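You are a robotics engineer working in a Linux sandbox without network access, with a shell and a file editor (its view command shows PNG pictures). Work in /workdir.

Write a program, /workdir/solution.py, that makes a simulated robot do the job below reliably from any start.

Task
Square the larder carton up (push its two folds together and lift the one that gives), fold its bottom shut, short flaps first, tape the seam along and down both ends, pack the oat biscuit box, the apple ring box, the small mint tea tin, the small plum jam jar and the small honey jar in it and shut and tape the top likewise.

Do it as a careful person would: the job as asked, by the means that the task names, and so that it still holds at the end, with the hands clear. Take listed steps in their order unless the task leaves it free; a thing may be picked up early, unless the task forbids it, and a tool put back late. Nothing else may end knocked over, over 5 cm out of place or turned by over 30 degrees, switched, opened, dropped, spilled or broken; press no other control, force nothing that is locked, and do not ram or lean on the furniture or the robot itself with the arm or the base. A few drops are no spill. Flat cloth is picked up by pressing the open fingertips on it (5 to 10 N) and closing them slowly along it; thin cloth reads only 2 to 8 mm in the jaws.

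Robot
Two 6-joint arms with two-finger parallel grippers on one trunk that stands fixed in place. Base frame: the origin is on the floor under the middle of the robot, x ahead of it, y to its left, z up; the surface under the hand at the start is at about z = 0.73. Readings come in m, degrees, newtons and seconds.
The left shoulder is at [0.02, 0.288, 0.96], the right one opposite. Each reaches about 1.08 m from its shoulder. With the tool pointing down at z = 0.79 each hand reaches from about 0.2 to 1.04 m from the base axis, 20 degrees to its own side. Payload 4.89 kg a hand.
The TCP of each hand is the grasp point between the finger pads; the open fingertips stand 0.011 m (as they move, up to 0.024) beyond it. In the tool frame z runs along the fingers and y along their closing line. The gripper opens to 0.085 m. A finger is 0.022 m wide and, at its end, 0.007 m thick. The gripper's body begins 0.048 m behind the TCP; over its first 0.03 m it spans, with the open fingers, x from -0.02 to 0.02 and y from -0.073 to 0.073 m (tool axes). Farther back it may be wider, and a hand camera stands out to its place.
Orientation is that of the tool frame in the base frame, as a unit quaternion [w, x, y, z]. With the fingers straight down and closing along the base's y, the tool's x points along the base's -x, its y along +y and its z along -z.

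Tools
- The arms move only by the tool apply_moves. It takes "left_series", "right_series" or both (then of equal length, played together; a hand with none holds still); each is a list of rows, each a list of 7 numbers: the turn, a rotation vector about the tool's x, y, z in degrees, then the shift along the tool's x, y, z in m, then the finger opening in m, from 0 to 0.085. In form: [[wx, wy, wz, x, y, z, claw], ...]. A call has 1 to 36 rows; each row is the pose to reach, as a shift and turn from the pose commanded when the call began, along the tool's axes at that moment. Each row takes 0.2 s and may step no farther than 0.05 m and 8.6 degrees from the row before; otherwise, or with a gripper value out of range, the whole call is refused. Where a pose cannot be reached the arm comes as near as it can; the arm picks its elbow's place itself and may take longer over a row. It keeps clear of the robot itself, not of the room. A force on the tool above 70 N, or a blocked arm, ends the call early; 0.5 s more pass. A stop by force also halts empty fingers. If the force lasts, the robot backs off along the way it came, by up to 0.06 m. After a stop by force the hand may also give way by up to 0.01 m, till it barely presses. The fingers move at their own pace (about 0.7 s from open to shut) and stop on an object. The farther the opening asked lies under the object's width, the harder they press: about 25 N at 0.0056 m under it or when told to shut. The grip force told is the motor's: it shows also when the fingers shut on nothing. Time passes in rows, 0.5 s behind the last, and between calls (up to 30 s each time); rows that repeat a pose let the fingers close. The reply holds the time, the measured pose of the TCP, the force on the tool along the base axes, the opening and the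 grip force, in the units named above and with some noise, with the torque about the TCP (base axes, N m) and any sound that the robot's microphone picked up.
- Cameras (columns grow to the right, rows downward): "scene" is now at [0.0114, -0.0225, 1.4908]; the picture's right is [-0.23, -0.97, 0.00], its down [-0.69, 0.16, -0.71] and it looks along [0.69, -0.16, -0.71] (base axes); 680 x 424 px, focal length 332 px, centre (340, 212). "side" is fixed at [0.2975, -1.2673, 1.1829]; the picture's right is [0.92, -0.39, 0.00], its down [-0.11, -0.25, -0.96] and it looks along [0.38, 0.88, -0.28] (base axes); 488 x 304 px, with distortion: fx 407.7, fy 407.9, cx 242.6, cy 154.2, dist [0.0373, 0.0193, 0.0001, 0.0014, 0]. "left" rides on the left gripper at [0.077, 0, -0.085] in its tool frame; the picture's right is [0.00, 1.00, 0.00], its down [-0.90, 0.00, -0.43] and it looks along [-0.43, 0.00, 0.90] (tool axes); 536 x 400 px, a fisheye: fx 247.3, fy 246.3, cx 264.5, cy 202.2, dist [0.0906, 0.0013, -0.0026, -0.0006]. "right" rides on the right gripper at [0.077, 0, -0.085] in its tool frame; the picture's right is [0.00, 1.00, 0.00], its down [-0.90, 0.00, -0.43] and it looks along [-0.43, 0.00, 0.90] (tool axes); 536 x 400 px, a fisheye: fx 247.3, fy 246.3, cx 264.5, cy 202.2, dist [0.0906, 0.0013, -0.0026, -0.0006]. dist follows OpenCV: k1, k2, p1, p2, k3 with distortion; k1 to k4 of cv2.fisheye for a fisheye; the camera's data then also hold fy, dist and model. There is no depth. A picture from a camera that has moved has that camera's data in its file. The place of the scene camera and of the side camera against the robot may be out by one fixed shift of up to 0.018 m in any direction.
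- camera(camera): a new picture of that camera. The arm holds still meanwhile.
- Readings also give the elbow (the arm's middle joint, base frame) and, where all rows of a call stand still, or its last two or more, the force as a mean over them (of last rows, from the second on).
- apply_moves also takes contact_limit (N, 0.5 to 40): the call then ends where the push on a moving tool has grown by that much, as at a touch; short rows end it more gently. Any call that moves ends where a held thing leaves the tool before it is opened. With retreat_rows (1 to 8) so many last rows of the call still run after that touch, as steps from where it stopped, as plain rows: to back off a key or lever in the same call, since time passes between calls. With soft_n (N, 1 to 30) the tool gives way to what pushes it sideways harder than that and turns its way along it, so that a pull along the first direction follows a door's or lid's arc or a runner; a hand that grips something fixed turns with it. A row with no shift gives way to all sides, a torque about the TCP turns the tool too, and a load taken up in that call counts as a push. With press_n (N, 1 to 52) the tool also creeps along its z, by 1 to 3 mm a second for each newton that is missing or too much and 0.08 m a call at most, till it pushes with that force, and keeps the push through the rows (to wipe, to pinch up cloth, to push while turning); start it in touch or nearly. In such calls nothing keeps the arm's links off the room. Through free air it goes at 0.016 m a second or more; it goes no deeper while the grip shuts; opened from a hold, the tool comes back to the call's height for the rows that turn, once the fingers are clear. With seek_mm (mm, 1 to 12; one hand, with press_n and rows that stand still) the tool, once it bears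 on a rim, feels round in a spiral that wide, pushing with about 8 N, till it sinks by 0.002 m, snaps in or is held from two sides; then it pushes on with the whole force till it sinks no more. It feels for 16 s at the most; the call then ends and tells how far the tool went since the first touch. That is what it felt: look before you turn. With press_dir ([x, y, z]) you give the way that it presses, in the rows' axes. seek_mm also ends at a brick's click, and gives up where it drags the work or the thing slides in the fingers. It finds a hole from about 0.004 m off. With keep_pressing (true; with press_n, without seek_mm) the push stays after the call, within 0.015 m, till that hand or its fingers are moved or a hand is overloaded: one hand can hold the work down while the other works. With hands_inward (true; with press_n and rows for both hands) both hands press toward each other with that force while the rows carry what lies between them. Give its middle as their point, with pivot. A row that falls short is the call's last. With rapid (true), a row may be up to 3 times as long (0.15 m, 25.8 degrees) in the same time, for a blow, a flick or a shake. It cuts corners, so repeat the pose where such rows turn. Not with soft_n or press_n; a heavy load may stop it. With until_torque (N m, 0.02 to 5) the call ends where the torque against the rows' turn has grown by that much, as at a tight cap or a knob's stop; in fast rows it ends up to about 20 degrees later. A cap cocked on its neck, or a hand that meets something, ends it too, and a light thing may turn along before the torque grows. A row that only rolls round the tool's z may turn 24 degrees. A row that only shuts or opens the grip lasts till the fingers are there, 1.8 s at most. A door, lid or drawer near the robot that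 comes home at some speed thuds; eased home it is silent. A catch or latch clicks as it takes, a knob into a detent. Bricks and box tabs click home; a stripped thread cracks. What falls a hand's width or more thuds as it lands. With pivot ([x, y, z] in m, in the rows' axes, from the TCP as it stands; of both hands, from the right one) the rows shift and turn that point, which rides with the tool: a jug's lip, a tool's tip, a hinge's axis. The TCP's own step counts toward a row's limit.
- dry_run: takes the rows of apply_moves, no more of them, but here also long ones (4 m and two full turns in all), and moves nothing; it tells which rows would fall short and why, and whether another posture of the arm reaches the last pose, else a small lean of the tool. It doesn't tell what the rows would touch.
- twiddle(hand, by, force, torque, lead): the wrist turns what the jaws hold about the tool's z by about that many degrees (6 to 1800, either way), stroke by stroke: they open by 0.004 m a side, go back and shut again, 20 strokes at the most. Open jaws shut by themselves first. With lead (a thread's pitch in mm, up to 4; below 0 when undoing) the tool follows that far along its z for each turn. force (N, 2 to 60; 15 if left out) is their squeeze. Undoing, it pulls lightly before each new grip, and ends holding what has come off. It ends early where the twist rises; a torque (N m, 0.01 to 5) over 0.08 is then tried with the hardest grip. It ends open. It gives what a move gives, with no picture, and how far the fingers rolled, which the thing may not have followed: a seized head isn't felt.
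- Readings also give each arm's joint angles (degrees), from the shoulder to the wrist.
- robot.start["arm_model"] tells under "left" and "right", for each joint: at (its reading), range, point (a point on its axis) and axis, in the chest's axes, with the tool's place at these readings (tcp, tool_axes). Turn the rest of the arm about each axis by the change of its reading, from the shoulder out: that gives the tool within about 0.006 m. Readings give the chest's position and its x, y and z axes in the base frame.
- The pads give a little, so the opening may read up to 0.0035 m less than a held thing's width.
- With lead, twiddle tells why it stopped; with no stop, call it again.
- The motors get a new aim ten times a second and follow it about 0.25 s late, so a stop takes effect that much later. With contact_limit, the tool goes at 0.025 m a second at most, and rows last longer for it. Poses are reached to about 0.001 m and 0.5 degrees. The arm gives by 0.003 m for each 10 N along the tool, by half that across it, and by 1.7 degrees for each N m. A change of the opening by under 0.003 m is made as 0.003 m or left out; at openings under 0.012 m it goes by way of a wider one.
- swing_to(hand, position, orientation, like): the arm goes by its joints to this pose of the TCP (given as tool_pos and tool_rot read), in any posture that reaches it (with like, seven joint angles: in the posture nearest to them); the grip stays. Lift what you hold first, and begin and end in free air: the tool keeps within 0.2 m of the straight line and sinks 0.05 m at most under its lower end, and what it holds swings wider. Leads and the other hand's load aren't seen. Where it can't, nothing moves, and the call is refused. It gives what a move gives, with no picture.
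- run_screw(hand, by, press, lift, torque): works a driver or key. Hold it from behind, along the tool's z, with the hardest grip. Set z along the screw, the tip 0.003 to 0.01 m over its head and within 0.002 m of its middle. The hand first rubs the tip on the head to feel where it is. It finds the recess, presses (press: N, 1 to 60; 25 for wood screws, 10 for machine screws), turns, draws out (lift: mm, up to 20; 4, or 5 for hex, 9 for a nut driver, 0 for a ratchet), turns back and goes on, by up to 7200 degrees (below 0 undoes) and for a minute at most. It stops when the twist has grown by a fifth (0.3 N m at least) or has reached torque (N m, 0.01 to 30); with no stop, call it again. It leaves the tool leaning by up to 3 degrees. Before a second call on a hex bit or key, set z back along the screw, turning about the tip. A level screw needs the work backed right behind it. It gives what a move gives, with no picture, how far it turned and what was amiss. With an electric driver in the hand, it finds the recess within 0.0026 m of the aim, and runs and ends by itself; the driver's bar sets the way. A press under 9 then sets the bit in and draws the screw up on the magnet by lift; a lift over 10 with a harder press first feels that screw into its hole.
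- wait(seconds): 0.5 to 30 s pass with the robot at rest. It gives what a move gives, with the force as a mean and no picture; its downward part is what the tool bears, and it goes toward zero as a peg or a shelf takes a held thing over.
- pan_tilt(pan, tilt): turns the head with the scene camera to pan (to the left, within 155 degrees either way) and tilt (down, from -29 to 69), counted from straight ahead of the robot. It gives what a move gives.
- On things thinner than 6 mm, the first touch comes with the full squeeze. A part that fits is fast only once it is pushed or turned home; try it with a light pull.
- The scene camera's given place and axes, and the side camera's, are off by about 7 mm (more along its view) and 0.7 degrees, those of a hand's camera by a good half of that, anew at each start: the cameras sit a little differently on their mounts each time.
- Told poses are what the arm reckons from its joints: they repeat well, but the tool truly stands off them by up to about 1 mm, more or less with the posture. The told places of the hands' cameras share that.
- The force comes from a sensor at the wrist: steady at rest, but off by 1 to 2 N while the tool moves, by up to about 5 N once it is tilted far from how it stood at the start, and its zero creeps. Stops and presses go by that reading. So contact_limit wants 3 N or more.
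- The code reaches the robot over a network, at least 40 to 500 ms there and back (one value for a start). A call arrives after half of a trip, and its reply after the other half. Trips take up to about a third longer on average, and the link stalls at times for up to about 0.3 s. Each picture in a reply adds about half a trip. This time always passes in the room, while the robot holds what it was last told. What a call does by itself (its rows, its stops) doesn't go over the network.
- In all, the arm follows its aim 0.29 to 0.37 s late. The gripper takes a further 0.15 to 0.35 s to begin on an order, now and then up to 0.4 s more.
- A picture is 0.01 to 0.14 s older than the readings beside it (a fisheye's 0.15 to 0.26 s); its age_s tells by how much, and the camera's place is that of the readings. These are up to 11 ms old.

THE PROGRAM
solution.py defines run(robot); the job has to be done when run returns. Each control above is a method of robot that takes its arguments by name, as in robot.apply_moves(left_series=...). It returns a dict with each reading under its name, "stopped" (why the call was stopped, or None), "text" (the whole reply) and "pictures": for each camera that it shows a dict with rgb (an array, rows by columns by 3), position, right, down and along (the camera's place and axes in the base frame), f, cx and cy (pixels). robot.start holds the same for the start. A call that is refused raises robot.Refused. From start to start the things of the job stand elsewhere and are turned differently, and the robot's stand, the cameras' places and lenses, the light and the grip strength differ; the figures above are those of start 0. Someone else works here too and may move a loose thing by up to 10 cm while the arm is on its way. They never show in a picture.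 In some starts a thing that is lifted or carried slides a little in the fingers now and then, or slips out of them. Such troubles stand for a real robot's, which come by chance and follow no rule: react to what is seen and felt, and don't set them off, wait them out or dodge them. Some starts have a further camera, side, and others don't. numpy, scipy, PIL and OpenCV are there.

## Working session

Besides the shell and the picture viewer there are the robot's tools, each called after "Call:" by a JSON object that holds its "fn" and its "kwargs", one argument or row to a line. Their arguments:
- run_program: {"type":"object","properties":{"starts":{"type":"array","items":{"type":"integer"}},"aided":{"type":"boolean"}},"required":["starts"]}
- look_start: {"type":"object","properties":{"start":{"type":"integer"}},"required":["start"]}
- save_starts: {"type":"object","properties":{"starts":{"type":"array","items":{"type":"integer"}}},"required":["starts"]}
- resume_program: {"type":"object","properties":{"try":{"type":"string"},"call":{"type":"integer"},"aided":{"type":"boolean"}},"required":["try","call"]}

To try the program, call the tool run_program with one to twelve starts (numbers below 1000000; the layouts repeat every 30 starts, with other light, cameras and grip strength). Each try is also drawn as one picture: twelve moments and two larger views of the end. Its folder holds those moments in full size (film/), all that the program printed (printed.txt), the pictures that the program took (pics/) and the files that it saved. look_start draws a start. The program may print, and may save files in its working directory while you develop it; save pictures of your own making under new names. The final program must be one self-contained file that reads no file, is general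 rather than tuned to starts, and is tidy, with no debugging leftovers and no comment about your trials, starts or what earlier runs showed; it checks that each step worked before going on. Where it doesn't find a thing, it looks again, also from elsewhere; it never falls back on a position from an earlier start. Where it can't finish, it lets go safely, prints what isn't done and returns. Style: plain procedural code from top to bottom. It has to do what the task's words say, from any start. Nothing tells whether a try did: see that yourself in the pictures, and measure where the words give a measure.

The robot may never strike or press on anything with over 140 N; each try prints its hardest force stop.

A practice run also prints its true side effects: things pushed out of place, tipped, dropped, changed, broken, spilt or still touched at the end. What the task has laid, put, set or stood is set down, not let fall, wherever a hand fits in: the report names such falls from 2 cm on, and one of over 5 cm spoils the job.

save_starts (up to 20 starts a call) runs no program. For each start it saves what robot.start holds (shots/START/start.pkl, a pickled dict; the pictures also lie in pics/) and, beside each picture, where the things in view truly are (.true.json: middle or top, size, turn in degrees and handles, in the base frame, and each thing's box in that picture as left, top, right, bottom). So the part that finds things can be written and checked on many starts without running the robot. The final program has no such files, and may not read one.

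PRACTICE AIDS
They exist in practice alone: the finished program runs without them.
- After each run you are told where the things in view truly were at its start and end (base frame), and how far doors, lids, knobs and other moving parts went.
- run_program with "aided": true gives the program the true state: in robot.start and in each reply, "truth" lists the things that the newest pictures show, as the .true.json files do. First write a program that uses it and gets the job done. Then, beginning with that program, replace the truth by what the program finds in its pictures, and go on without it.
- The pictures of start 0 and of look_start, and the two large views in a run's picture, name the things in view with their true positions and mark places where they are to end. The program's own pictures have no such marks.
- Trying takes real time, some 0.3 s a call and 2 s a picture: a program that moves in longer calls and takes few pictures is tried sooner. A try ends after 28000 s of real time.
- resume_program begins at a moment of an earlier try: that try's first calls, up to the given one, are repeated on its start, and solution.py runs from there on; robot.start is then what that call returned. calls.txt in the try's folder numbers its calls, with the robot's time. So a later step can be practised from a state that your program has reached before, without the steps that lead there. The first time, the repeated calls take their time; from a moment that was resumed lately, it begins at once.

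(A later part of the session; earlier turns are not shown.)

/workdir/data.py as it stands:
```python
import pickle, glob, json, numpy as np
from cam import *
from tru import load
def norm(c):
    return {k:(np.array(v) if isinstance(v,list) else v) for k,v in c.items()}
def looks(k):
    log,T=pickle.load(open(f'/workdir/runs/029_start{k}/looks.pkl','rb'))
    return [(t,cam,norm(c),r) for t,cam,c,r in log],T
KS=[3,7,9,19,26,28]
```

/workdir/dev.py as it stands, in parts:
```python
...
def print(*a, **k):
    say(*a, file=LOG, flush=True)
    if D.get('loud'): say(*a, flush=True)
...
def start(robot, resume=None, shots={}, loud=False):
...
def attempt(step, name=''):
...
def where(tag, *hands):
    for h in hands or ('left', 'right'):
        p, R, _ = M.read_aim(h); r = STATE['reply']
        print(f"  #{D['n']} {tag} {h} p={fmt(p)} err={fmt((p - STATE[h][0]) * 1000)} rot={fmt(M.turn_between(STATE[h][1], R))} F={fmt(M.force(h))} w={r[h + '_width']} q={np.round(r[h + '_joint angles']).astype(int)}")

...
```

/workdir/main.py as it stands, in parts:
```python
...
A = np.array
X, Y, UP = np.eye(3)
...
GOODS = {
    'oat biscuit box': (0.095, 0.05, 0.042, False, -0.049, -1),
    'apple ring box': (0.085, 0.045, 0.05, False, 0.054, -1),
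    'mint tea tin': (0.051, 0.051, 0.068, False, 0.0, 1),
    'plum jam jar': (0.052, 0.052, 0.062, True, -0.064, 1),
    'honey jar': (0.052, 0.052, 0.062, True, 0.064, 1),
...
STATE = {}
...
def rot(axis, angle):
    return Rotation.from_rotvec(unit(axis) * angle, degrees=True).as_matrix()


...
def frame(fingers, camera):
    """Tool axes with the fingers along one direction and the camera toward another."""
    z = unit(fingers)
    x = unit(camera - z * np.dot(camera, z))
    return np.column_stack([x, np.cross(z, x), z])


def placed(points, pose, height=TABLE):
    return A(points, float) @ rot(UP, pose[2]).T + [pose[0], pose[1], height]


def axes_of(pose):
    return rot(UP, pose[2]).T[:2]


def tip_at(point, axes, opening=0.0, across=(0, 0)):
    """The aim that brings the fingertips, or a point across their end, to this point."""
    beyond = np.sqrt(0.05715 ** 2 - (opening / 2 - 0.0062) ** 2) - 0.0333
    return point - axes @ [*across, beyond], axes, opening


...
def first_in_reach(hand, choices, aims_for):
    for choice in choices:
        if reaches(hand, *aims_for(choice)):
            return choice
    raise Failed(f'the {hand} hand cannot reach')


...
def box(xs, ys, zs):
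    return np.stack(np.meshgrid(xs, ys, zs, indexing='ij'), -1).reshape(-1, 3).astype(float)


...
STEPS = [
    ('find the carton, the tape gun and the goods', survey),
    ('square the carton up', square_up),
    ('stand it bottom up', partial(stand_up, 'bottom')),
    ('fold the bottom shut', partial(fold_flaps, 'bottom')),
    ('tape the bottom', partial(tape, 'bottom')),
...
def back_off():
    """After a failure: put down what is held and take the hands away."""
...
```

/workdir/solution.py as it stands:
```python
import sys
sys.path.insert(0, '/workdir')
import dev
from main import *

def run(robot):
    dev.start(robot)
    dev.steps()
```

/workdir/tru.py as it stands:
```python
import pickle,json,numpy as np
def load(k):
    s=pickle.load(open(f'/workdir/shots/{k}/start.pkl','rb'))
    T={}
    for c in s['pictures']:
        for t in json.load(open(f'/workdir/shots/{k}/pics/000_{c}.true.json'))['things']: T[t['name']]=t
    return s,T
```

```bash
cd /workdir && cp solution.py wrapper.py && cat fake.py && cat fakeall.sh && cat ed.py
```

```text
"""Offline: play the whole job on nominal poses, report reach and clearance."""
import sys, re, pickle, types, traceback, numpy as np
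from tru import load
from data import norm
src = open('main.py').read()
src = re.sub(r"raise Failed\((?!f?'the [^\n]*(cannot reach|out of reach))", "(", src).replace("eased = squeeze + ", "eased = squeeze + 0 * ").replace("excess = np.dot(", "excess = 0 * np.dot(0 * normal, normal) * np.dot(").replace("normal) - push\n", "normal)\n").replace("if 'snap' in STATE['heard']:", "if lean == 42:")
M = types.ModuleType('M'); exec(compile(src, 'main.py', 'exec'), M.__dict__)
from numpy import array as A
S = M.STATE; UP = M.UP
C, L = pickle.load(open('coarse.pkl', 'rb')), pickle.load(open('leaf.pkl', 'rb'))
LIM = A([[-170, 170], [-95, 112], [8, 164], [-66, 273], [8, 170], [-175, 175]])
W = {}
def spheres(hand, aim):
    q = M.joints_for(hand, *aim[:2]); side = np.sign(M.BASE[hand][1]); z = aim[1][:, 2]
    out, across = M.rot(UP, -side * q[0]).T[:2]; ac = -side * across
    el = M.BASE[hand] + 0.425 * (M.sin(q[1]) * out + M.cos(q[1]) * UP)
    w1 = el + 0.392 * (M.sin(q[1] + q[2]) * out + M.cos(q[1] + q[2]) * UP)
    w2 = w1 + 0.134 * ac; w3 = aim[0] - 0.242 * z; link = (w3 - w2) / 0.1
    seg = lambda a, b, n, r, nm: [(p, r, nm) for p in np.linspace(a, b, n)]
    P = seg(el, w1, 10, 0.04, 'fore') + seg(w1 - 0.015 * ac, w2, 5, 0.041, 'w1') + seg(w2 - 0.02 * link, w3, 4, 0.041, 'w2') + seg(w3 - 0.02 * z, aim[0] - 0.135 * z, 5, 0.04, 'w3')
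    h = aim[2] / 2
    for nm, pts in (('tip', M.box([-.011, .011], [-h - .007, h + .007], [0.011 if h > .035 else 0.02])), ('joint', M.box([-.012, .012], [-h - .031, h + .031], [-.028])),
                    ('knuckle', M.box([-.018, .018], [-.068, 0, .068], [-.076])), ('cam', M.box([.068, .1], [-.018, .018], [-.085, -.115])), ('back', M.box([-.057], [-.018, .018], [-.085, -.12]))):
        P += [(p, 0, nm) for p in aim[0] + pts @ aim[1].T]
    return A([p for p, _, _ in P]), A([r for _, r, _ in P]), [n for _, _, n in P]
def boxdist(P, c, R, half):
    d = np.abs((P - c) @ R) - half
    return np.linalg.norm(np.maximum(d, 0), axis=1) + np.minimum(d.max(1), 0)
def flag(key, val):
    key = (W['step'],) + key
    if key not in W['out'] or val < W['out'][key][0]: W['out'][key] = (val, W['line'])
def check(hands):
    sp = {}
    for h in ('left', 'right'):
        q = M.joints_for(h, *S[h][:2])
        if q is None: flag((h, 'FAR'), -1); return
        m = np.minimum(q - LIM[:, 0], LIM[:, 1] - q)
        if h in hands:
            if m.min() < 1: flag((h, f'LIMIT{m.argmin()}'), m.min() / 1000)
            if h in W['q'] and np.abs(q - W['q'][h]).max() > 40: flag((h, f'JUMP{np.abs(q - W["q"][h]).argmax()}'), -1)
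        W['q'][h] = q
        sp[h] = spheres(h, S[h])
    for h in hands:
        P, r, nm = sp[h]; tips = A([n in ('tip',) for n in nm]); fingers = A([n in ('tip', 'joint') for n in nm])
        obs = {'table': np.where(M.distance_to(W['table']['top'], P) < r + 0.02, P[:, 2] - 0.73 + tips * 0.1 + 0.005, 1)}
        lp = L[W['k']]
        obs['leaf'] = boxdist(P, M.placed([0, 0.0725, 0.13], lp), M.rot(UP, lp[2]) @ M.rot(M.X, -29), A([0.212, 0.003, 0.15]))
        for n, (p, st, _) in W['goods'].items():
            half = A(M.GOODS[n][:3]) / 2
            obs[n.split()[0]] = boxdist(P, M.placed([0, 0, st + half[2]], p), M.rot(UP, p[2]), half) + (0.1 * fingers if W['step'].startswith('pack') else 0)
        if not (W['step'].startswith('tape') and h == 'right'):
            g = S['gun']; Rg = M.rot(UP, g[2]); Q = P - M.placed([0.036, 0.008, 0], g)
            obs['gun'] = np.minimum.reduce([np.hypot(np.maximum(np.hypot(Q[:, 0], Q[:, 1]) - 0.054, 0), np.maximum(Q[:, 2] - 0.058, 0)), boxdist(P, M.placed([-0.09, -0.017, 0.029], g), Rg, A([0.063, 0.011, 0.02])), boxdist(P, M.placed([0.115, -0.04, 0.029], g), Rg, A([0.04, 0.022, 0.029]))])
        if W['step'].startswith(('tape', 'fold')) or W['step'].startswith('pack'):
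            c = S['carton']; top = 0.18 if 'bottom' in W['step'] or 'pack' in W['step'] else 0.108
            d = boxdist(P, M.placed([0, 0, top / 2], c), M.rot(UP, c[2]), A([0.113, 0.078, top / 2])) + 0.1 * tips
            obs['carton'] = d + 0.1 * fingers * ('fold' in W['step'])
            if 'pack' in W['step']:
                obs['carton'] = np.minimum.reduce([boxdist(P, M.placed([sx * 0.1117, sy * 0.0767, 0.09], c), M.rot(UP, c[2]), A([0.0017 if sx else 0.11, 0.0017 if sy else 0.075, 0.0895])) for sx, sy in ((1, 0), (-1, 0), (0, 1), (0, -1))])
        o = 'left' if h == 'right' else 'right'
        obs['arm'] = (np.linalg.norm(P[:, None] - sp[o][0], axis=2) - sp[o][1]).min(1) - 0.01
        for n, d in obs.items():
            d = d - r
            if d.min() < W['tol']: flag((h, nm[d.argmin()], n), d.min())
def play(way, step=0.04, turn=8.0, hold=0, touch=None, **kw):
    st = traceback.extract_stack(); W['line'] = next(f'{f.name}:{f.lineno}' for f in st[::-1][1:] if f.name not in ('move', 'nudge', 'travel', 'set_jaws', 'park')) + ('T' if any(f.name == 'travel' for f in st) else '')
    rows = M.rows_along(way, step, turn)
    W['time'] += 0.2 * (len(rows) + hold) + 0.8
    if touch and step <= 0.002: rows = rows[:max(1, len(rows) // 2)]
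    for i, row in enumerate(rows):
        S.update(row)
        if step > 0.01 or i % 3 == 0 or i == len(rows) - 1: check(list(row))
    for h in way[0]: S['reply'][h + '_width'] = S[h][2]
    S['heard'] += 'rip snap' if abs(W.get('lean', 0)) < 99 else ''
    return bool(touch and step <= 0.002)
M.play = play
M.force = lambda h: np.zeros(3)
M.snap = lambda c: W['view']
M.read_aim = lambda h: S[h]
M.search = lambda view, body, guess, *a: (A(guess, float), 1.0)
M.polish = lambda f, start, steps: A(start, float)
M.gun_in_hand = lambda: True
M.seam_offset = lambda *a: 0
M.check_tape = lambda end: M.find_carton(M.partial(M.standing_carton, end, 0, 90, 90, 90, 90))
M.press_down = lambda *a: np.zeros(3)
def fit_carton(view, shape, angles):
    n = W.setdefault('folds', {}).get(W['step'], 0)
    want = [(0, 0, 0, 0, 0), (0, 66, 66, 0, 0), (0, 86, 86, 46, 46)][min(n, 2)] if len(angles) == 5 else angles
    return (1.0 if tuple(want) == tuple(angles) else 0.9), np.append(S['carton'], angles)
M.fit_carton = fit_carton
for nm in ('fold_short_flaps', 'fold_long_flaps'):
    def wrap(*a, f=getattr(M, nm)):
        W['folds'][W['step']] = W['folds'].get(W['step'], 0) + 1
        f(*a)
    setattr(M, nm, wrap)
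tm0 = M.table_map
def table_map(view):
    t = tm0(view)
    if W.get('step', '').startswith('pack'):
        f = C[W['k']][0]; l = (t['grid'] - [*f[:2], 0]) @ M.rot(UP, f[2])
        t['bare'] = t['bare'] | ((np.abs(l[..., 0] - 0.074) < 0.21) & (np.abs(l[..., 1]) < 0.15) & t['top'])
        c = S['carton']
        for share in np.linspace(0, 0.18 / 0.76, 8):
            l = (t['grid'] + share * (view['eye'] - t['grid']) - [*c[:2], 0]) @ M.rot(UP, c[2])
            t['bare'] &= ~((np.abs(l[..., 0]) < 0.116) & (np.abs(l[..., 1]) < 0.082))
    return t
M.table_map = table_map
M.calibrate0 = M.calibrate
def find_goods(view, names, near, span):
    if span < 0.1: W['goods'][names[0]] = (A(near), 0, 1)
    return {n: W['goods'][n] for n in names}
M.find_goods = find_goods
pick0 = M.pick
def pick(hand, name, *a):
    W['goods'].pop(name, None); W['log'].append(f'{name[:3]}:{hand[0]}')
    return pick0(hand, name, *a)
M.pick = pick
def job(k, tol=0.005, only=None):
    s, T = load(k); W.update(k=k, folds={}, out={}, q={}, step='survey', tol=tol, time=0, log=[])
    W['view'] = M.develop(norm(s['pictures']['scene'])); W['table'] = M.table_map(W['view'])
    W['goods'] = {n: (A([*t['centre'][:2], t['yaw']]), 0.01, 1) for n in M.GOODS for m, t in T.items() if m.endswith(n) and 'goal' not in m}
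    S.clear(); S.update({'put down': {}, 'heard': '', 'tabs': set(), 'push': 43, 'robot': None, 'reply': dict(s), 'laden': [], 'scene shift': np.zeros(3), 'mount': {c: np.zeros(6) for c in ('scene', 'left', 'right')}})
    for h in M.BASE:
        w, x, y, z = s[h + '_tool_rot']; S[h] = A(s[h + '_tool_pos']), M.Rotation.from_quat([x, y, z, w]).as_matrix(), 0.085
    S['gun'] = C[k][1]
    M.find_on_table = lambda name, *a: (M.park('left', 'right'), C[k][0] if 'carton' in name else C[k][1])[1]
    M.agreement = lambda *a: 1.0
    errs = []
    import time; t0 = time.process_time()
    for name, step in M.STEPS:
        W['step'] = name
        try: step()
        except M.Failed as e:
            errs.append(f'{name}: {e} @' + ' '.join(f'{f.name}:{f.lineno}' for f in traceback.extract_tb(e.__traceback__)[2:-1]))
            if name.startswith('stand'): S['carton'] = S['work']
    print(f"--- {k} work {S['work'].round(2)} t={W['time']:.0f} cpu={time.process_time() - t0:.0f}", len(W['log']))
    for e in errs: print('    !!', e)
    for key, (v, line) in W['out'].items():
        if not (key[0].startswith('pack') and key[-1] == 'carton' and v > -0.001) and not errs and key[0] != 'tape the top': print('      ', *key, f'{v * 1000:.0f}', line)
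if __name__ == '__main__':
    for k in map(int, sys.argv[1:]) if sys.argv[1:] else range(30): job(k)
#!/bin/sh
seq 0 29 | xargs -P 2 -n 3 python3 fake.py > /tmp/fake.txt 2>&1
python3 - <<'E'
import re
t=open('/tmp/fake.txt').read()
b=sorted(re.split(r'(?m)^(?=--- )',t)[1:], key=lambda x:int(x.split()[1]))
print(re.sub(r' +',' ',''.join(x if x.count('\n')>1 else x.replace('\n',' ') for x in b).replace('-45. ','').replace('work ',''))[:7000])
E
def edit(path, *pairs):
    path = '/workdir/src/' + path + '.py' if '.' not in path else path
    s = open(path).read()
    for a, b in pairs:
        assert s.count(a) == 1, (path, s.count(a), a)
        s = s.replace(a, b)
    open(path, 'w').write(s)
def between(path, first, last, new):
    path = '/workdir/src/' + path + '.py' if '.' not in path else path
    s = open(path).read()
    assert s.count(first) == 1, (path, s.count(first), first)
    i = s.index(first); j = s.index(last, i + 1) if last else len(s)
    open(path, 'w').write(s[:i] + new + s[j:])
```

```bash
cd /workdir && for d in runs/053* runs/054* runs/055*; do echo $d $(grep -E ' table:' $d/log.txt | sed 's/.*table: //' | head -6 | tr '\n' ' '); done; ls runs | tail -30
```

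```text
runs/053_start1 0.7769 0.005099 0.7777 0.00266
runs/053_start2 0.7763 0.004499 0.7777 0.00256
runs/053_start3 0.7765 0.004699 0.7791 0.003745
runs/053_start4 0.7761 0.004299 0.777 0.00186
runs/053_start5 0.7763 0.004499 0.7772 0.00206
runs/053_start6 0.7753 0.003499 0.7774 0.00226
runs/053_start8 0.7764 0.004599 0.778 0.002645
runs/053_start9 0.7752 0.003399 0.778 0.00286
runs/054_start10 0.7763 0.004499 0.7773 0.00216
runs/054_start11 0.7757 0.003899 0.777 0.00196
runs/054_start12 0.7764 0.004599 0.7773 0.00216
runs/054_start13 0.7758 0.003999 0.7776 0.00256
runs/054_start14 0.776 0.004199 0.7779 0.002545
runs/054_start15 0.7758 0.003999 0.7769 0.00176
runs/054_start16 0.7762 0.004399 0.7777 0.00256
runs/054_start7 0.7762 0.004399 0.7788 0.003083
runs/055_start17 0.004299 0.00226
runs/055_start18 0.003799 0.00236
runs/055_start19 0.009299 0.009299 0.009099
runs/055_start20 0.0123 0.009899 0.009799
runs/055_start21 0.005999 0.00216
runs/055_start22 0.004199 0.00286
runs/055_start23 0.003999 0.00886 0.003899 0.01076 0.003999 0.00636
runs/055_start24 0.004299 0.00166
runs/055_start25 0.004099 0.00226
runs/055_start26 0.004399 0.001183
runs/055_start27 0.003599 0.00206
runs/055_start28 0.003529 0.00286
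051_start0
052_start0
053_start1
053_start2
053_start3
053_start4
053_start5
053_start6
053_start8
053_start9
054_start10
054_start11
054_start12
054_start13
054_start14
054_start15
054_start16
054_start7
055_start17
055_start18
055_start19
055_start20
055_start21
055_start22
055_start23
055_start24
055_start25
055_start26
055_start27
055_start28
```

```bash
cd /workdir && cat > /tmp/q1.py <<'E'
import sys; sys.path.insert(0,'/workdir')
import pickle, numpy as np
import main as M
from main import *
from tru import load
np.set_printoptions(suppress=True, precision=3, linewidth=200)
C = pickle.load(open('/workdir/coarse.pkl','rb'))
for k in range(30):
    pose, g = C[k][0], C[k][1]
    ex, ey = axes_of(pose)
    folds = {'left': placed([-0.111, -0.025, 0], pose), 'right': placed([0.259, -0.025, 0], pose)}
    inward = {'left': ex, 'right': -ex}
    leans = {}
    def finger(hand, point, tilt):
        side = np.dot(inward[hand], ex)
        axes = rot(ex, leans[hand]) @ rot(ey, -side * tilt) @ frame(-UP, -ey)
        return tip_at(point, axes, 0, (0.011 * min(1, leans[hand] / 5), -0.007 * side))
    def trial(hand, lean):
        leans[hand] = lean
        if hand == 'left':
            return [finger(hand, folds[hand] + 0.02 * ex + 0.02 * UP, 10)]
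        return [finger(hand, folds[hand] + 0.015 * ex + 0.02 * UP, 20), finger(hand, folds[hand] - 0.03 * ex + 0.14 * UP, -3)]
    for hand in ('right','left'): first_in_reach(hand, range(0, 40, 3), lambda lean: trial(hand, lean))
    roll = placed([0.036,0.008,0], g)
    d = (roll - folds['right']) @ rot(UP, pose[2])
    s, T = load(k)
    goods = [((np.array(t['centre']) - folds['left']) @ rot(UP, pose[2]), m.split()[-2]) for n in GOODS for m,t in T.items() if m.endswith(n) and 'goal' not in m]
    near = min(goods, key=lambda a: np.hypot(*a[0][:2]))
    print(k, pose.round(2), leans, 'roll', d[:2], round(np.hypot(*d[:2]),3), 'gunyaw', round((g[2]-pose[2]+180)%360-180), 'goods', near[0][:2], round(np.hypot(*near[0][:2]),3), near[1])
E
python /tmp/q1.py
```

```text
0 [  0.72  -0.26 -80.21] {'right': 0, 'left': 0} roll [0.19 0.01] 0.19 gunyaw 91 goods [-0.156  0.09 ] 0.18 honey
1 [   0.81   -0.21 -103.74] {'right': 0, 'left': 0} roll [0.044 0.208] 0.213 gunyaw 99 goods [-0.263  0.04 ] 0.266 ring
2 [  0.77  -0.19 -84.92] {'right': 0, 'left': 0} roll [0.12  0.089] 0.149 gunyaw 92 goods [-0.093  0.101] 0.137 jam
3 [   0.88   -0.16 -100.51] {'right': 0, 'left': 6} roll [0.109 0.116] 0.159 gunyaw 84 goods [-0.17   0.055] 0.179 tea
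4 [  0.65  -0.15 -99.97] {'right': 0, 'left': 0} roll [0.185 0.133] 0.228 gunyaw 91 goods [-0.154  0.048] 0.162 ring
5 [  0.78  -0.22 -90.07] {'right': 0, 'left': 0} roll [0.126 0.095] 0.158 gunyaw 91 goods [-0.103  0.125] 0.162 ring
6 [  0.74  -0.15 -89.39] {'right': 0, 'left': 0} roll [0.133 0.099] 0.166 gunyaw 90 goods [-0.203  0.098] 0.225 ring
7 [  0.85  -0.32 -95.45] {'right': 0, 'left': 24} roll [0.093 0.186] 0.207 gunyaw 90 goods [-0.129  0.025] 0.131 honey
8 [   0.82   -0.17 -109.4 ] {'right': 0, 'left': 0} roll [0.095 0.167] 0.193 gunyaw 116 goods [-0.137 -0.017] 0.138 tea
9 [  0.73  -0.11 -57.69] {'right': 0, 'left': 0} roll [ 0.119 -0.168] 0.206 gunyaw 58 goods [-0.04   0.233] 0.237 tea
10 [  0.83  -0.2  -72.16] {'right': 0, 'left': 0} roll [ 0.153 -0.085] 0.175 gunyaw 69 goods [-0.091  0.129] 0.158 jam
11 [  0.79  -0.25 -95.4 ] {'right': 0, 'left': 0} roll [0.139 0.08 ] 0.16 gunyaw 91 goods [-0.134  0.   ] 0.134 biscuit
12 [  0.74  -0.3  -89.17] {'right': 0, 'left': 0} roll [0.132 0.096] 0.164 gunyaw 90 goods [-0.129  0.02 ] 0.131 biscuit
13 [  0.79  -0.18 -98.67] {'right': 0, 'left': 0} roll [0.128 0.146] 0.194 gunyaw 99 goods [-0.109 -0.016] 0.111 ring
14 [  0.8   -0.27 -91.68] {'right': 0, 'left': 0} roll [0.173 0.108] 0.204 gunyaw 89 goods [-0.15   0.095] 0.177 biscuit
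15 [  0.76  -0.14 -67.87] {'right': 0, 'left': 0} roll [ 0.178 -0.064] 0.189 gunyaw 70 goods [-0.078  0.132] 0.154 jam
16 [  0.75  -0.13 -89.83] {'right': 0, 'left': 0} roll [0.125 0.1  ] 0.16 gunyaw 90 goods [-0.071  0.068] 0.098 honey
17 [  0.84  -0.17 -89.91] {'right': 0, 'left': 0} roll [0.126 0.096] 0.158 gunyaw 90 goods [-0.083  0.05 ] 0.097 jam
18 [  0.79  -0.22 -59.8 ] {'right': 0, 'left': 0} roll [ 0.046 -0.149] 0.156 gunyaw 68 goods [-0.139  0.105] 0.174 tea
19 [  0.71  -0.22 -64.94] {'right': 0, 'left': 0} roll [ 0.105 -0.058] 0.12 gunyaw 66 goods [-0.072  0.201] 0.214 jam
20 [  0.82  -0.28 -67.59] {'right': 0, 'left': 0} roll [ 0.113 -0.04 ] 0.12 gunyaw 46 goods [-0.2    0.162] 0.258 ring
21 [  0.85  -0.14 -97.87] {'right': 0, 'left': 0} roll [0.09  0.155] 0.179 gunyaw 79 goods [-0.206  0.041] 0.21 jam
22 [  0.82  -0.21 -91.34] {'right': 0, 'left': 0} roll [0.153 0.146] 0.211 gunyaw 84 goods [-0.084  0.11 ] 0.138 honey
23 [  0.8   -0.   -97.41] {'right': 0, 'left': 0} roll [0.195 0.147] 0.244 gunyaw 103 goods [-0.068 -0.05 ] 0.084 jam
24 [  0.78  -0.29 -89.49] {'right': 0, 'left': 0} roll [0.124 0.096] 0.157 gunyaw 88 goods [-0.15   0.122] 0.193 jam
25 [  0.7   -0.21 -84.86] {'right': 0, 'left': 0} roll [0.163 0.037] 0.167 gunyaw 85 goods [-0.119  0.101] 0.156 jam
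26 [  0.88  -0.33 -91.42] {'right': 0, 'left': 33} roll [0.139 0.153] 0.206 gunyaw 77 goods [-0.176  0.082] 0.194 ring
27 [  0.77  -0.2  -81.72] {'right': 0, 'left': 0} roll [0.122 0.048] 0.132 gunyaw 81 goods [-0.137  0.103] 0.171 jam
28 [  0.7   -0.17 -29.3 ] {'right': 24, 'left': 0} roll [ 0.17  -0.019] 0.171 gunyaw 91 goods [-0.142  0.078] 0.161 honey
29 [   0.84   -0.18 -108.81] {'right': 0, 'left': 6} roll [0.113 0.179] 0.212 gunyaw 94 goods [-0.128 -0.024] 0.13 ring
```

```bash
cd /workdir && cat > /tmp/q2.py <<'E'
import sys; sys.path.insert(0,'/workdir')
import pickle, numpy as np
from main import *
from tru import load
np.set_printoptions(suppress=True, precision=3, linewidth=200)
C = pickle.load(open('/workdir/coarse.pkl','rb'))
def gap(P, blocks):
    return min(np.linalg.norm(np.maximum(np.abs((P - m) @ rot(UP, yaw)) - s, 0)[:, :2], axis=1).min() for m, yaw, s in blocks)
for k in range(30):
    pose, g = C[k][0], C[k][1]
    s, T = load(k)
    goods = [(np.array(t['centre']), t['yaw'] + a, A(GOODS[n][:3]) / 2 * (0.8 if GOODS[n][3] else 1)) for n in GOODS for m,t in T.items() if m.endswith(n) and 'goal' not in m for a in ((0, 30, 60) if GOODS[n][3] else (0,))]
    gun = [(placed([0.036,0.008,0], g), a, A([0.042,0.042,0.05])) for a in (0,30,60)] + [(placed([0.115,-0.04,0], g), g[2], A([0.04,0.022,0.03]))]
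    handle = [(placed([-0.09,-0.017,0], g), g[2], A([0.063,0.011,0.03]))]
    out = []
    for y in (-0.035, -0.025, 0, 0.025, 0.035):
        L = placed(box(np.linspace(-0.201, -0.14, 7), [y-0.018, y, y+0.018], [0]), pose)
        R = placed(box(np.linspace(0.3, 0.362, 7), [y-0.018, y, y+0.018], [0]), pose)
        out.append('%3.0f %3.0f %3.0f' % (1000*gap(L, goods), 1000*gap(R, gun), 1000*gap(R, handle)))
    if k in (2,3,7,8,11,12,13,16,17,18,19,20,21,23,27,29): print(k, ' | '.join(out))
E
python /tmp/q2.py
```

```text
2  56  26  34 |  51  16  34 |  29   0  33 |   4   0  34 |   0   0  37
3  39  49   6 |  46  39   7 |  45  14   9 |  44   0  12 |  44   0  13
7  15 119   4 |  10 109   4 |  11  84   4 |  12  59   4 |  13  49   4
8  13 100  76 |  16  90  71 |  27  65  61 |  39  40  50 |  44  30  46
11   0  26  51 |   0  16  51 |   0   0  51 |   0   0  53 |   0   0  57
12   0  34  43 |   0  25  43 |   0  10  43 |   0   0  43 |   3   0  44
13   0  81  59 |   0  71  58 |   4  47  54 |  13  26  50 |  17  20  49
16   0  35  36 |   0  25  36 |   0   5  36 |   0   0  36 |   0   0  36
17  14  31  36 |   4  22  36 |   0   4  36 |   0   0  37 |   0   0  38
18  81  23 185 |  73  32 195 |  53  57 220 |  34  81 245 |  26  91 255
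19 164   0  93 | 154   0 103 | 129  10 128 | 104  34 153 |  94  44 163
20 162   0  67 | 153   0  77 | 130   0 102 | 109  18 127 | 101  28 137
21  92  88   0 |  89  78   0 |  87  53   0 |  87  28   0 |  87  18   0
23   0 108 136 |   1  99 133 |   0  80 127 |   0  64 122 |   0  60 121
27  76   0  21 |  68   0  23 |  48   0  33 |  29   0  54 |  25   0  63
29   0 113  36 |   0 103  36 |  21  78  34 |  44  54  32 |  53  44  31
```

```bash
cd /workdir && grep -v 'truth' runs/055_start21/log.txt | cut -c1-220 | tail -45; echo; grep -v truth runs/055_start28/log.txt | cut -c1-260 | tail -24; sed -n 44,60p runs/055_start28/calls.txt | cut -c1-250
```

```text
  #91 306s carton: [0.8336 -0.1641 -46.6 41.9 47.5] 0.9353 
  #95 327s long flaps held: 14.1 [0.4 -0.1 13.8] 
  #96 328s long flaps held: 17.1 [0.1 0.3 16.8] 
  #98 334s carton: [0.8354 -0.1658 -46.9] 0.8073 
  #100 338s gun: [0.9007 -0.4902 -16.9] 0.9321 
  #103 347s gun grip: 0.0221 [-0.3 -0.4 4.4] 
== gun in hand (call 105, 357s, cpu 35)
     moved lue tape gun by [-0.314 0.002 0.227] to [0.586, -0.489, 0.986] -154.0 89
  #107 364s in hand: 41.0 [-57.0 -21.1 -2.1] 0.8115 
     moved lue tape gun by [0.356 0.208 0.096] to [0.942, -0.281, 1.082] 180.0 90
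  #109 369s seam: -0.0015 0.8567 tape -0.004 0.7107 
  #111 374s roll: (0.095 0 90 28 7) [-0.5654 -0.0183 4.2] 0.0221 [0 -37.5 0] 
  #112 376s roll: (0.095 0 90 28 7) [-0.9165 -0.1004 7.2] 0.0221 [0 -37.5 -2.1] 
  #116 384s roll: (0.1134 -0.058 0 -20 4) [8.3 0.4791 -0.4] 0.0221 [0 2.5 -1.9] 
  #117 386s roll: (0.1134 -0.058 0 -20 4) [4.5 -0.2779 -0.1] 0.0221 [5.0 2.5 -1.9] 
  #118 389s roll: (0.1134 -0.023 0 -20 6.5) [6.5 -0.4967 -1.1] 0.0221 [6.1 2.5 -1.9]  heard: rip
  #120 403s roll: (0.085 0 90 28 8) [1.9 -0.1504 11.2] 0.0221 [6.1 2.5 -1.9]  heard: rip | rip
  #121 408s roll: (0.02 0 90 30 5) [0.7204 -0.4012 8.4] 0.0221 [6.1 2.5 -1.9]  heard: rip, rip
  #122 STOP stopped in row 4 (left hand): the held thing left the tool; the commanded pose is now the measured one
  #125 418s carton held: 14.4 [-1.3 1.1 13.8] 
  #126 420s carton held: 19.8 [0.2 1.7 19.2] 
  #127 421s roll: (0.02 0 90 30 8) [0.497 -0.0547 4.6] 0.0221 [6.1 2.5 -1.9] 
  #128 423s roll: (0.02 0 90 30 8) [-0.4833 -0.3693 9.5] 0.0221 [6.1 2.5 -4.6] 
  #130 437s roll: (-0.1284 0 90 62 5) [0.766 0.3785 0.6] 0.0221 [6.1 2.5 -3.4]  heard: rip, rip, rip, rip | rip, rip, rip
  #131 440s roll: (-0.1134 -0.017 180 62 3) [-8.6 0.0042 1.5] 0.0221 [2.1 2.5 -3.4]  heard: rip
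  #132 441s roll: (-0.1134 -0.017 180 62 5) [-9.4 -0.0916 1.3] 0.0221 [2.1 2.5 -3.4] 
  #133 442s roll: (-0.1134 -0.017 180 62 5) [-4.5 0.6336 0.2] 0.0221 [-1.6 2.5 -3.4] 
  #134 446s roll: (-0.1134 -0.058 180 62 6.5) [-8.6 0.4282 2.1] 0.0221 [-1.1 2.5 -3.4]  heard: rip
  #135 449s roll: (-0.1134 -0.058 180 50 5) [-5.8 -0.6112 -0.1] 0.0221 [-1.1 2.5 -3.4] 
  #136 452s roll: (-0.1134 -0.058 180 42 5) [-5.2 0.1867 -0.2] 0.0221 [-1.1 2.5 -3.4]  heard: snap
     moved lue tape gun by [-0.321 0.124 0.045] to [0.621, -0.157, 1.127] -51.0 89
  #141 466s in hand: 40.0 [-62.2 -19.6 -3.1] 0.7597 
FAILED at #141 tape the bottom: Failed('the right hand cannot reach') @tape:1110 return_gun:915 gun_lift:860 first_in_reach:153
  #145 466s in hand: 40.1 [-62.0 -19.5 -3.4] 0.7595 
put down: the right hand cannot reach
  #148 478s carton: [0.8357 -0.1655 -46.8 78.5 77.6] 0.9094  heard: thud, thud, thud
  #152 498s long flaps held: 17.1 [-0.9 0.5 16.7] 
  #154 504s carton: [0.8378 -0.1669 -46.5] 0.6893 
  #156 508s gun: [0.8536 -0.3646 23.2] -0.0007535 
FAILED at #165 tape the bottom: Failed('the tape gun is not to be seen') @tape:1106 take_gun:874 find_gun:842 find_on_table:474
  #170 543s carton: [0.8359 -0.1656 -46.8 79.2 73.1] 0.8059 
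  #174 564s long flaps held: 16.6 [-1.3 1.6 16.2] 
  #176 570s carton: [0.8373 -0.1661 -46.6] 0.6707 
  #178 574s gun: [0.8491 -0.3569 21.8] 0.0001311 
FAILED at #187 tape the bottom: Failed('the tape gun is not to be seen') @tape:1106 take_gun:874 find_gun:842 find_on_table:474

  #25 70s folds: 0.3635 
  #26 72s square: 2 0.024 29.5 [-27.4 17.5 7.5] 
  #27 74s square: 2 0.03551 42.6 [-38.4 25.9 12.3] 
  #28 76s square: 14 0.03583 40.4 [-38.2 24.9 12.1] 
  #29 79s square: 26 0.01452 15.2 [-18.3 9.1 8.2] 
  #30 82s square: 48 0.01243 13.4 [-16.4 8.7 2.6] 
  #31 85s square: 70 0.01275 15.5 [-15.5 8.7 -2.0] 
  #34 97s square: 92 0.01299 18.4 [0.8 0.1 0] 
  #35 100s square: 104 0.009805 12.3 [1.1 0.4 0.1] 
     moved arder carton by [0.043 -0.025 0] to [0.749, -0.194, 0.732] -32.0 0
  #41 121s carton: [0.7526 -0.1965 -31.0 87.0] 0.8244 
== stand it bottom up (call 41, 121s, cpu 8)
  #43 123s carton: [0.7595 -0.2006 -31.3 90.2] 0.8485 
FAILED at #50 stand it bottom up: Failed('the flap is not in the jaws') @stand_up:671
  #55 TEXT time_s: 148.2 left_tool_pos: [0.3612, 0.5044, 1.1043] left_tool_rot: [0.0, 0.002, 1.0, 0.001] left_contact_force: [0.3, 0.2, -0.3] left_wrist_torque: [-0.04, 0.03, 0.0] left_width: 0.0848 left_grip_force: 0.1 left_joint angles: [-41.0, -29.5, 0.0, 1
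take the hand away: the right hand cannot reach
  #56 TEXT time_s: 149.7 left_tool_pos: [0.3611, 0.5043, 1.1044] left_tool_rot: [0.0, 0.002, 1.0, 0.001] left_contact_force: [0.2, 0.0, -0.4] left_wrist_torque: [0.01, 0.02, 0.01] left_width: 0.0848 left_grip_force: 0.1 left_joint angles: [-40.9, -29.6, 0.0, 1
FAILED at #56 stand it bottom up: Failed('the right hand cannot reach') @stand_up:642 find_carton:492 look:304 travel:244 move:216 play:206
  #60 TEXT time_s: 151.5 left_tool_pos: [0.3613, 0.5043, 1.1043] left_tool_rot: [0.0, 0.002, 1.0, 0.001] left_contact_force: [0.1, -0.3, -0.2] left_wrist_torque: [0.05, 0.0, 0.01] left_width: 0.0848 left_grip_force: 0.0 left_joint angles: [-40.9, -29.5, 0.0, 1
take the hand away: the right hand cannot reach
  #61 TEXT time_s: 152.4 left_tool_pos: [0.3609, 0.5045, 1.1044] left_tool_rot: [0.0, 0.001, 1.0, 0.001] left_contact_force: [0.4, 0.0, 0.5] left_wrist_torque: [0.02, 0.07, 0.0] left_width: 0.0848 left_grip_force: 0.2 left_joint angles: [-40.9, -29.5, 0.0, 117
FAILED at #61 stand it bottom up: Failed('the right hand cannot reach') @stand_up:642 find_carton:492 look:304 travel:244 move:216 play:206
  #65 TEXT time_s: 154.2 left_tool_pos: [0.3612, 0.5044, 1.1043] left_tool_rot: [0.0, 0.002, 1.0, 0.001] left_contact_force: [0.7, 0.5, 0.0] left_wrist_torque: [-0.07, 0.08, 0.01] left_width: 0.0848 left_grip_force: 0.1 left_joint angles: [-40.9, -29.5, 0.0, 1
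take the hand away: the right hand cannot reach
44 131.4 s apply_moves
45 133.8 s apply_moves
46 135.3 s apply_moves
47 138.3 s apply_moves
48 140.4 s apply_moves
49 143.5 s apply_moves
50 145.0 s apply_moves
51 145.1 s camera
52 145.3 s camera
53 145.6 s camera
54 147.2 s apply_moves
55 148.2 s apply_moves
56 149.7 s apply_moves
57 149.8 s camera
58 150.0 s camera
59 150.3 s camera
60 151.5 s apply_moves
```

```bash
cd /workdir && ls runs/055_start28/*.pkl && cat > solution.py <<'E'
import sys
sys.path.insert(0, '/workdir')
import dev
from main import *
import main as M

def run(robot):
    dev.start(robot, ('055_start28', 41), loud=True)
    play = M.play
    def traced(way, **kw):
        try:
            return play(way, **kw)
        finally:
            dev.where('', 'right'); print('      ', STATE['reply']['stopped'], STATE['reply']['text'].split('head pan')[1][20:300].replace('\n', ' '))
    M.play = traced
    if not dev.attempt(M.STEPS[2][1]):
        M.back_off()
E
```

```text
runs/055_start28/state_0.pkl
runs/055_start28/state_13.pkl
runs/055_start28/state_41.pkl
```

Call:
{"fn": "resume_program", "kwargs": {
  "try": "055_start28",
  "call": 41,
  "aided": true
}}

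```text
start 28: the program ran to its end; ended at 148 s after 14 calls; force stops 0; side effects: none; picture: runs/056_start28/film.png
truly, at the start (base frame, m): larder carton middle [0.706, -0.169, 0.732], turned -30.0 degrees; oat biscuit box middle [0.575, 0.062, 0.761], turned -53.0 degrees; larder carton inside top [0.684, -0.207, 0.808], turned -30.0 degrees; apple ring box middle [0.634, 0.133, 0.765], turned -53.0 degrees; small mint tea tin middle [0.513, 0.145, 0.774], turned -53.0 degrees; small plum jam jar middle [0.449, 0.08, 0.771], turned -53.0 degrees; small honey jar middle [0.507, 0.003, 0.771], turned -53.0 degrees; larder carton left bottom flap middle [0.633, -0.225, 0.738], turned to 0.0 degrees (shut 90.0, open 0.0); larder carton front bottom flap middle [0.662, -0.246, 0.732], turned to 0.0 degrees (shut 90.0, open 0.0); larder carton back bottom flap middle [0.792, -0.32, 0.741], turned to 0.0 degrees (shut 90.0, open 0.0); larder carton left wall middle [0.675, -0.151, 0.738], turned to 2.0 degrees (shut 90.0, open 0.0); larder goods board middle [0.55, 0.095, 0.735], turned -53.0 degrees; larder carton back wall middle [0.836, -0.243, 0.741], turned to 178.0 degrees (shut 90.0, open 0.0); larder carton right bottom flap middle [0.824, -0.334, 0.734], turned to -0.0 degrees (shut 90.0, open 0.0); larder carton left top flap middle [0.717, -0.077, 0.738], turned to 0.0 degrees (shut 90.0, open 0.0); larder carton front top flap middle [0.75, -0.092, 0.732], turned to 0.0 degrees (shut 90.0, open 0.0)
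truly, at the end (base frame, m): larder carton middle [0.748, -0.195, 0.732], turned -31.0 degrees; oat biscuit box middle [0.575, 0.062, 0.761], turned -53.0 degrees; larder carton inside top [0.724, -0.233, 0.808], turned -31.0 degrees; apple ring box middle [0.634, 0.133, 0.765], turned -53.0 degrees; small mint tea tin middle [0.513, 0.145, 0.774], turned -53.0 degrees; small plum jam jar middle [0.449, 0.08, 0.771], turned -53.0 degrees; small honey jar middle [0.507, 0.003, 0.771], turned -53.0 degrees; larder carton back bottom flap middle [0.713, -0.278, 0.886], turned to -1.3 degrees (shut 90.0, open 0.0); larder carton left bottom flap middle [0.614, -0.213, 0.809], turned to -0.0 degrees (shut 90.0, open 0.0); larder carton back wall middle [0.759, -0.202, 0.885], turned to 95.2 degrees (shut 90.0, open 0.0); larder carton right bottom flap middle [0.804, -0.329, 0.808], turned to 0.0 degrees (shut 90.0, open 0.0); larder carton front bottom flap middle [0.701, -0.271, 0.732], turned to 0.1 degrees (shut 90.0, open 0.0); larder carton left wall middle [0.658, -0.14, 0.809], turned to 84.8 degrees (shut 90.0, open 0.0); larder carton right wall middle [0.849, -0.257, 0.808], turned to 84.8 degrees (shut 90.0, open 0.0); larder carton back top flap middle [0.805, -0.126, 0.885], turned to 0.0 degrees (shut 90.0, open 0.0); larder carton left top flap middle [0.702, -0.068, 0.809], turned to -0.0 degrees (shut 90.0, open 0.0)
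truly, parts that move: larder carton left bottom flap turns from 90 (shut) to 0 (open) degrees: 0 at the start, 0 to 0 on the way, -0 at the end; larder carton front bottom flap turns from 90 (shut) to 0 (open) degrees: 0 at the start, 0 to 0.1 on the way, 0.1 at the end; larder carton back bottom flap turns from 90 (shut) to 0 (open) degrees: 0 at the start, -5 to 0 on the way, -1.3 at the end; larder carton left wall turns from 90 (shut) to 0 (open) degrees: 2 at the start, 2 to 135 on the way, 84.8 at the end; larder carton back wall turns from 90 (shut) to 0 (open) degrees: 178 at the start, 45 to 178 on the way, 95.2 at the end; larder carton right bottom flap turns from 90 (shut) to 0 (open) degrees: -0 at the start, -0 to -0 on the way, 0 at the end; larder carton left top flap turns from 90 (shut) to 0 (open) degrees: 0 at the start, 0 to 0 on the way, -0 at the end; larder carton front top flap turns from 90 (shut) to 0 (open) degrees: 0 at the start, 0 to 0 on the way, 0 at the end
  #42  right p=[0.7184 -0.247 1.1] err=[0.5657 -0.5287 0.0898] rot=[0.0519 0.0038 -0.1912] F=[-0.5 0.6 0.3] w=0.0852 q=[  0  21   0  80 107  82 128]
       None ]
  #43 123s carton: [0.7591 -0.2008 -31.2 90.2] 0.8565 
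     truth bbf=0 btf=0 bw=95 lbf=-0 ltf=-0 lw=85 rbf=0 rtf=0 rw=85 [0.749, -0.194, 0.732] -32.0 0
  #45  right p=[0.6713 -0.3472 0.9153] err=[1.1 -0.8622 0.2] rot=[-0.1179 -0.0746 -0.019] F=[-0.1 0.9 1.0] w=0.0504 q=[ -27   24    0  121  153   30 -172]
       None ]
  #46  right p=[0.6787 -0.334 0.8851] err=[0.6712 -0.4866 0] rot=[-0.1025 -0.1298 -0.1145] F=[-0.6 0.6 0.6] w=0.0504 q=[ -25   30    0  121  160   31 -169]
       None ]
  #47  right p=[0.71 -0.2832 0.8849] err=[0.8495 -0.9841 -0.2] rot=[-0.1025 -0.1298 -0.1145] F=[-0.6 0.4 0.3] w=0.0504 q=[ -19   34    0  116  171   32 -156]
       None ]
  #48  right p=[0.7105 -0.2836 0.891] err=[1.3 -1.4 5.9] rot=[1.5 0.0517 -0.2248] F=[1.5 0.8 13.4] w=0.0224 q=[ -19   34    0  116  172   31 -156]
       None ]
  #49  right p=[0.7102 -0.2835 0.8935] err=[1.0 -1.3 8.4] rot=[2.6 0.0658 0.0726] F=[0.1 0.6 0.4] w=0.05 q=[ -19   34    0  116  173   30 -155]
       None ]
  #50  right p=[0.6791 -0.3349 0.8852] err=[1.1 -1.4 0.1] rot=[0.1949 0.0535 0.1057] F=[0.2 0.7 0.1] w=0.05 q=[ -25   30    0  121  161   30 -168]
       None ]
FAILED at #50 : Failed('the flap is not in the jaws') @stand_up:671
     truth bbf=-1 btf=0 bw=95 fbf=0 lbf=-0 lw=85 rbf=0 rtf=0 rw=85 [0.748, -0.195, 0.732] -31.0 0
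  #54  right p=[0.6657 -0.3568 0.9048] err=[1.1 -1.1 -0.3] rot=[0.1527 0.0131 0.2564] F=[0.1 0.8 0.1] w=0.05 q=[ -28   25    0  122  152   30 -174]
       None ]
  #55 TEXT time_s: 148.3 left_tool_pos: [0.3612, 0.5041, 1.1043] left_tool_rot: [0.0, 0.002, 1.0, 0.001] left_contact_force: [0.6, 0.1, 0.0] left_wrist_torque: [-0.01, 0.07, 0.01] left_width: 0.0848 left_grip_force: 0.1 left_joint angles: [-40.9, -29.5, 0.0, 117.1, 87.7, 90.1, -41.1] left_elbow: [-0.094, 0.278
  #55  right p=[0.6484 -0.3571 0.9381] err=[0 0 0] rot=[0 0 0] F=[-0.1 0.6 0.4] w=0.05 q=[ -29   18    0  124  147   30 -175]
       None ]
take the hand away: the right hand cannot reach
```

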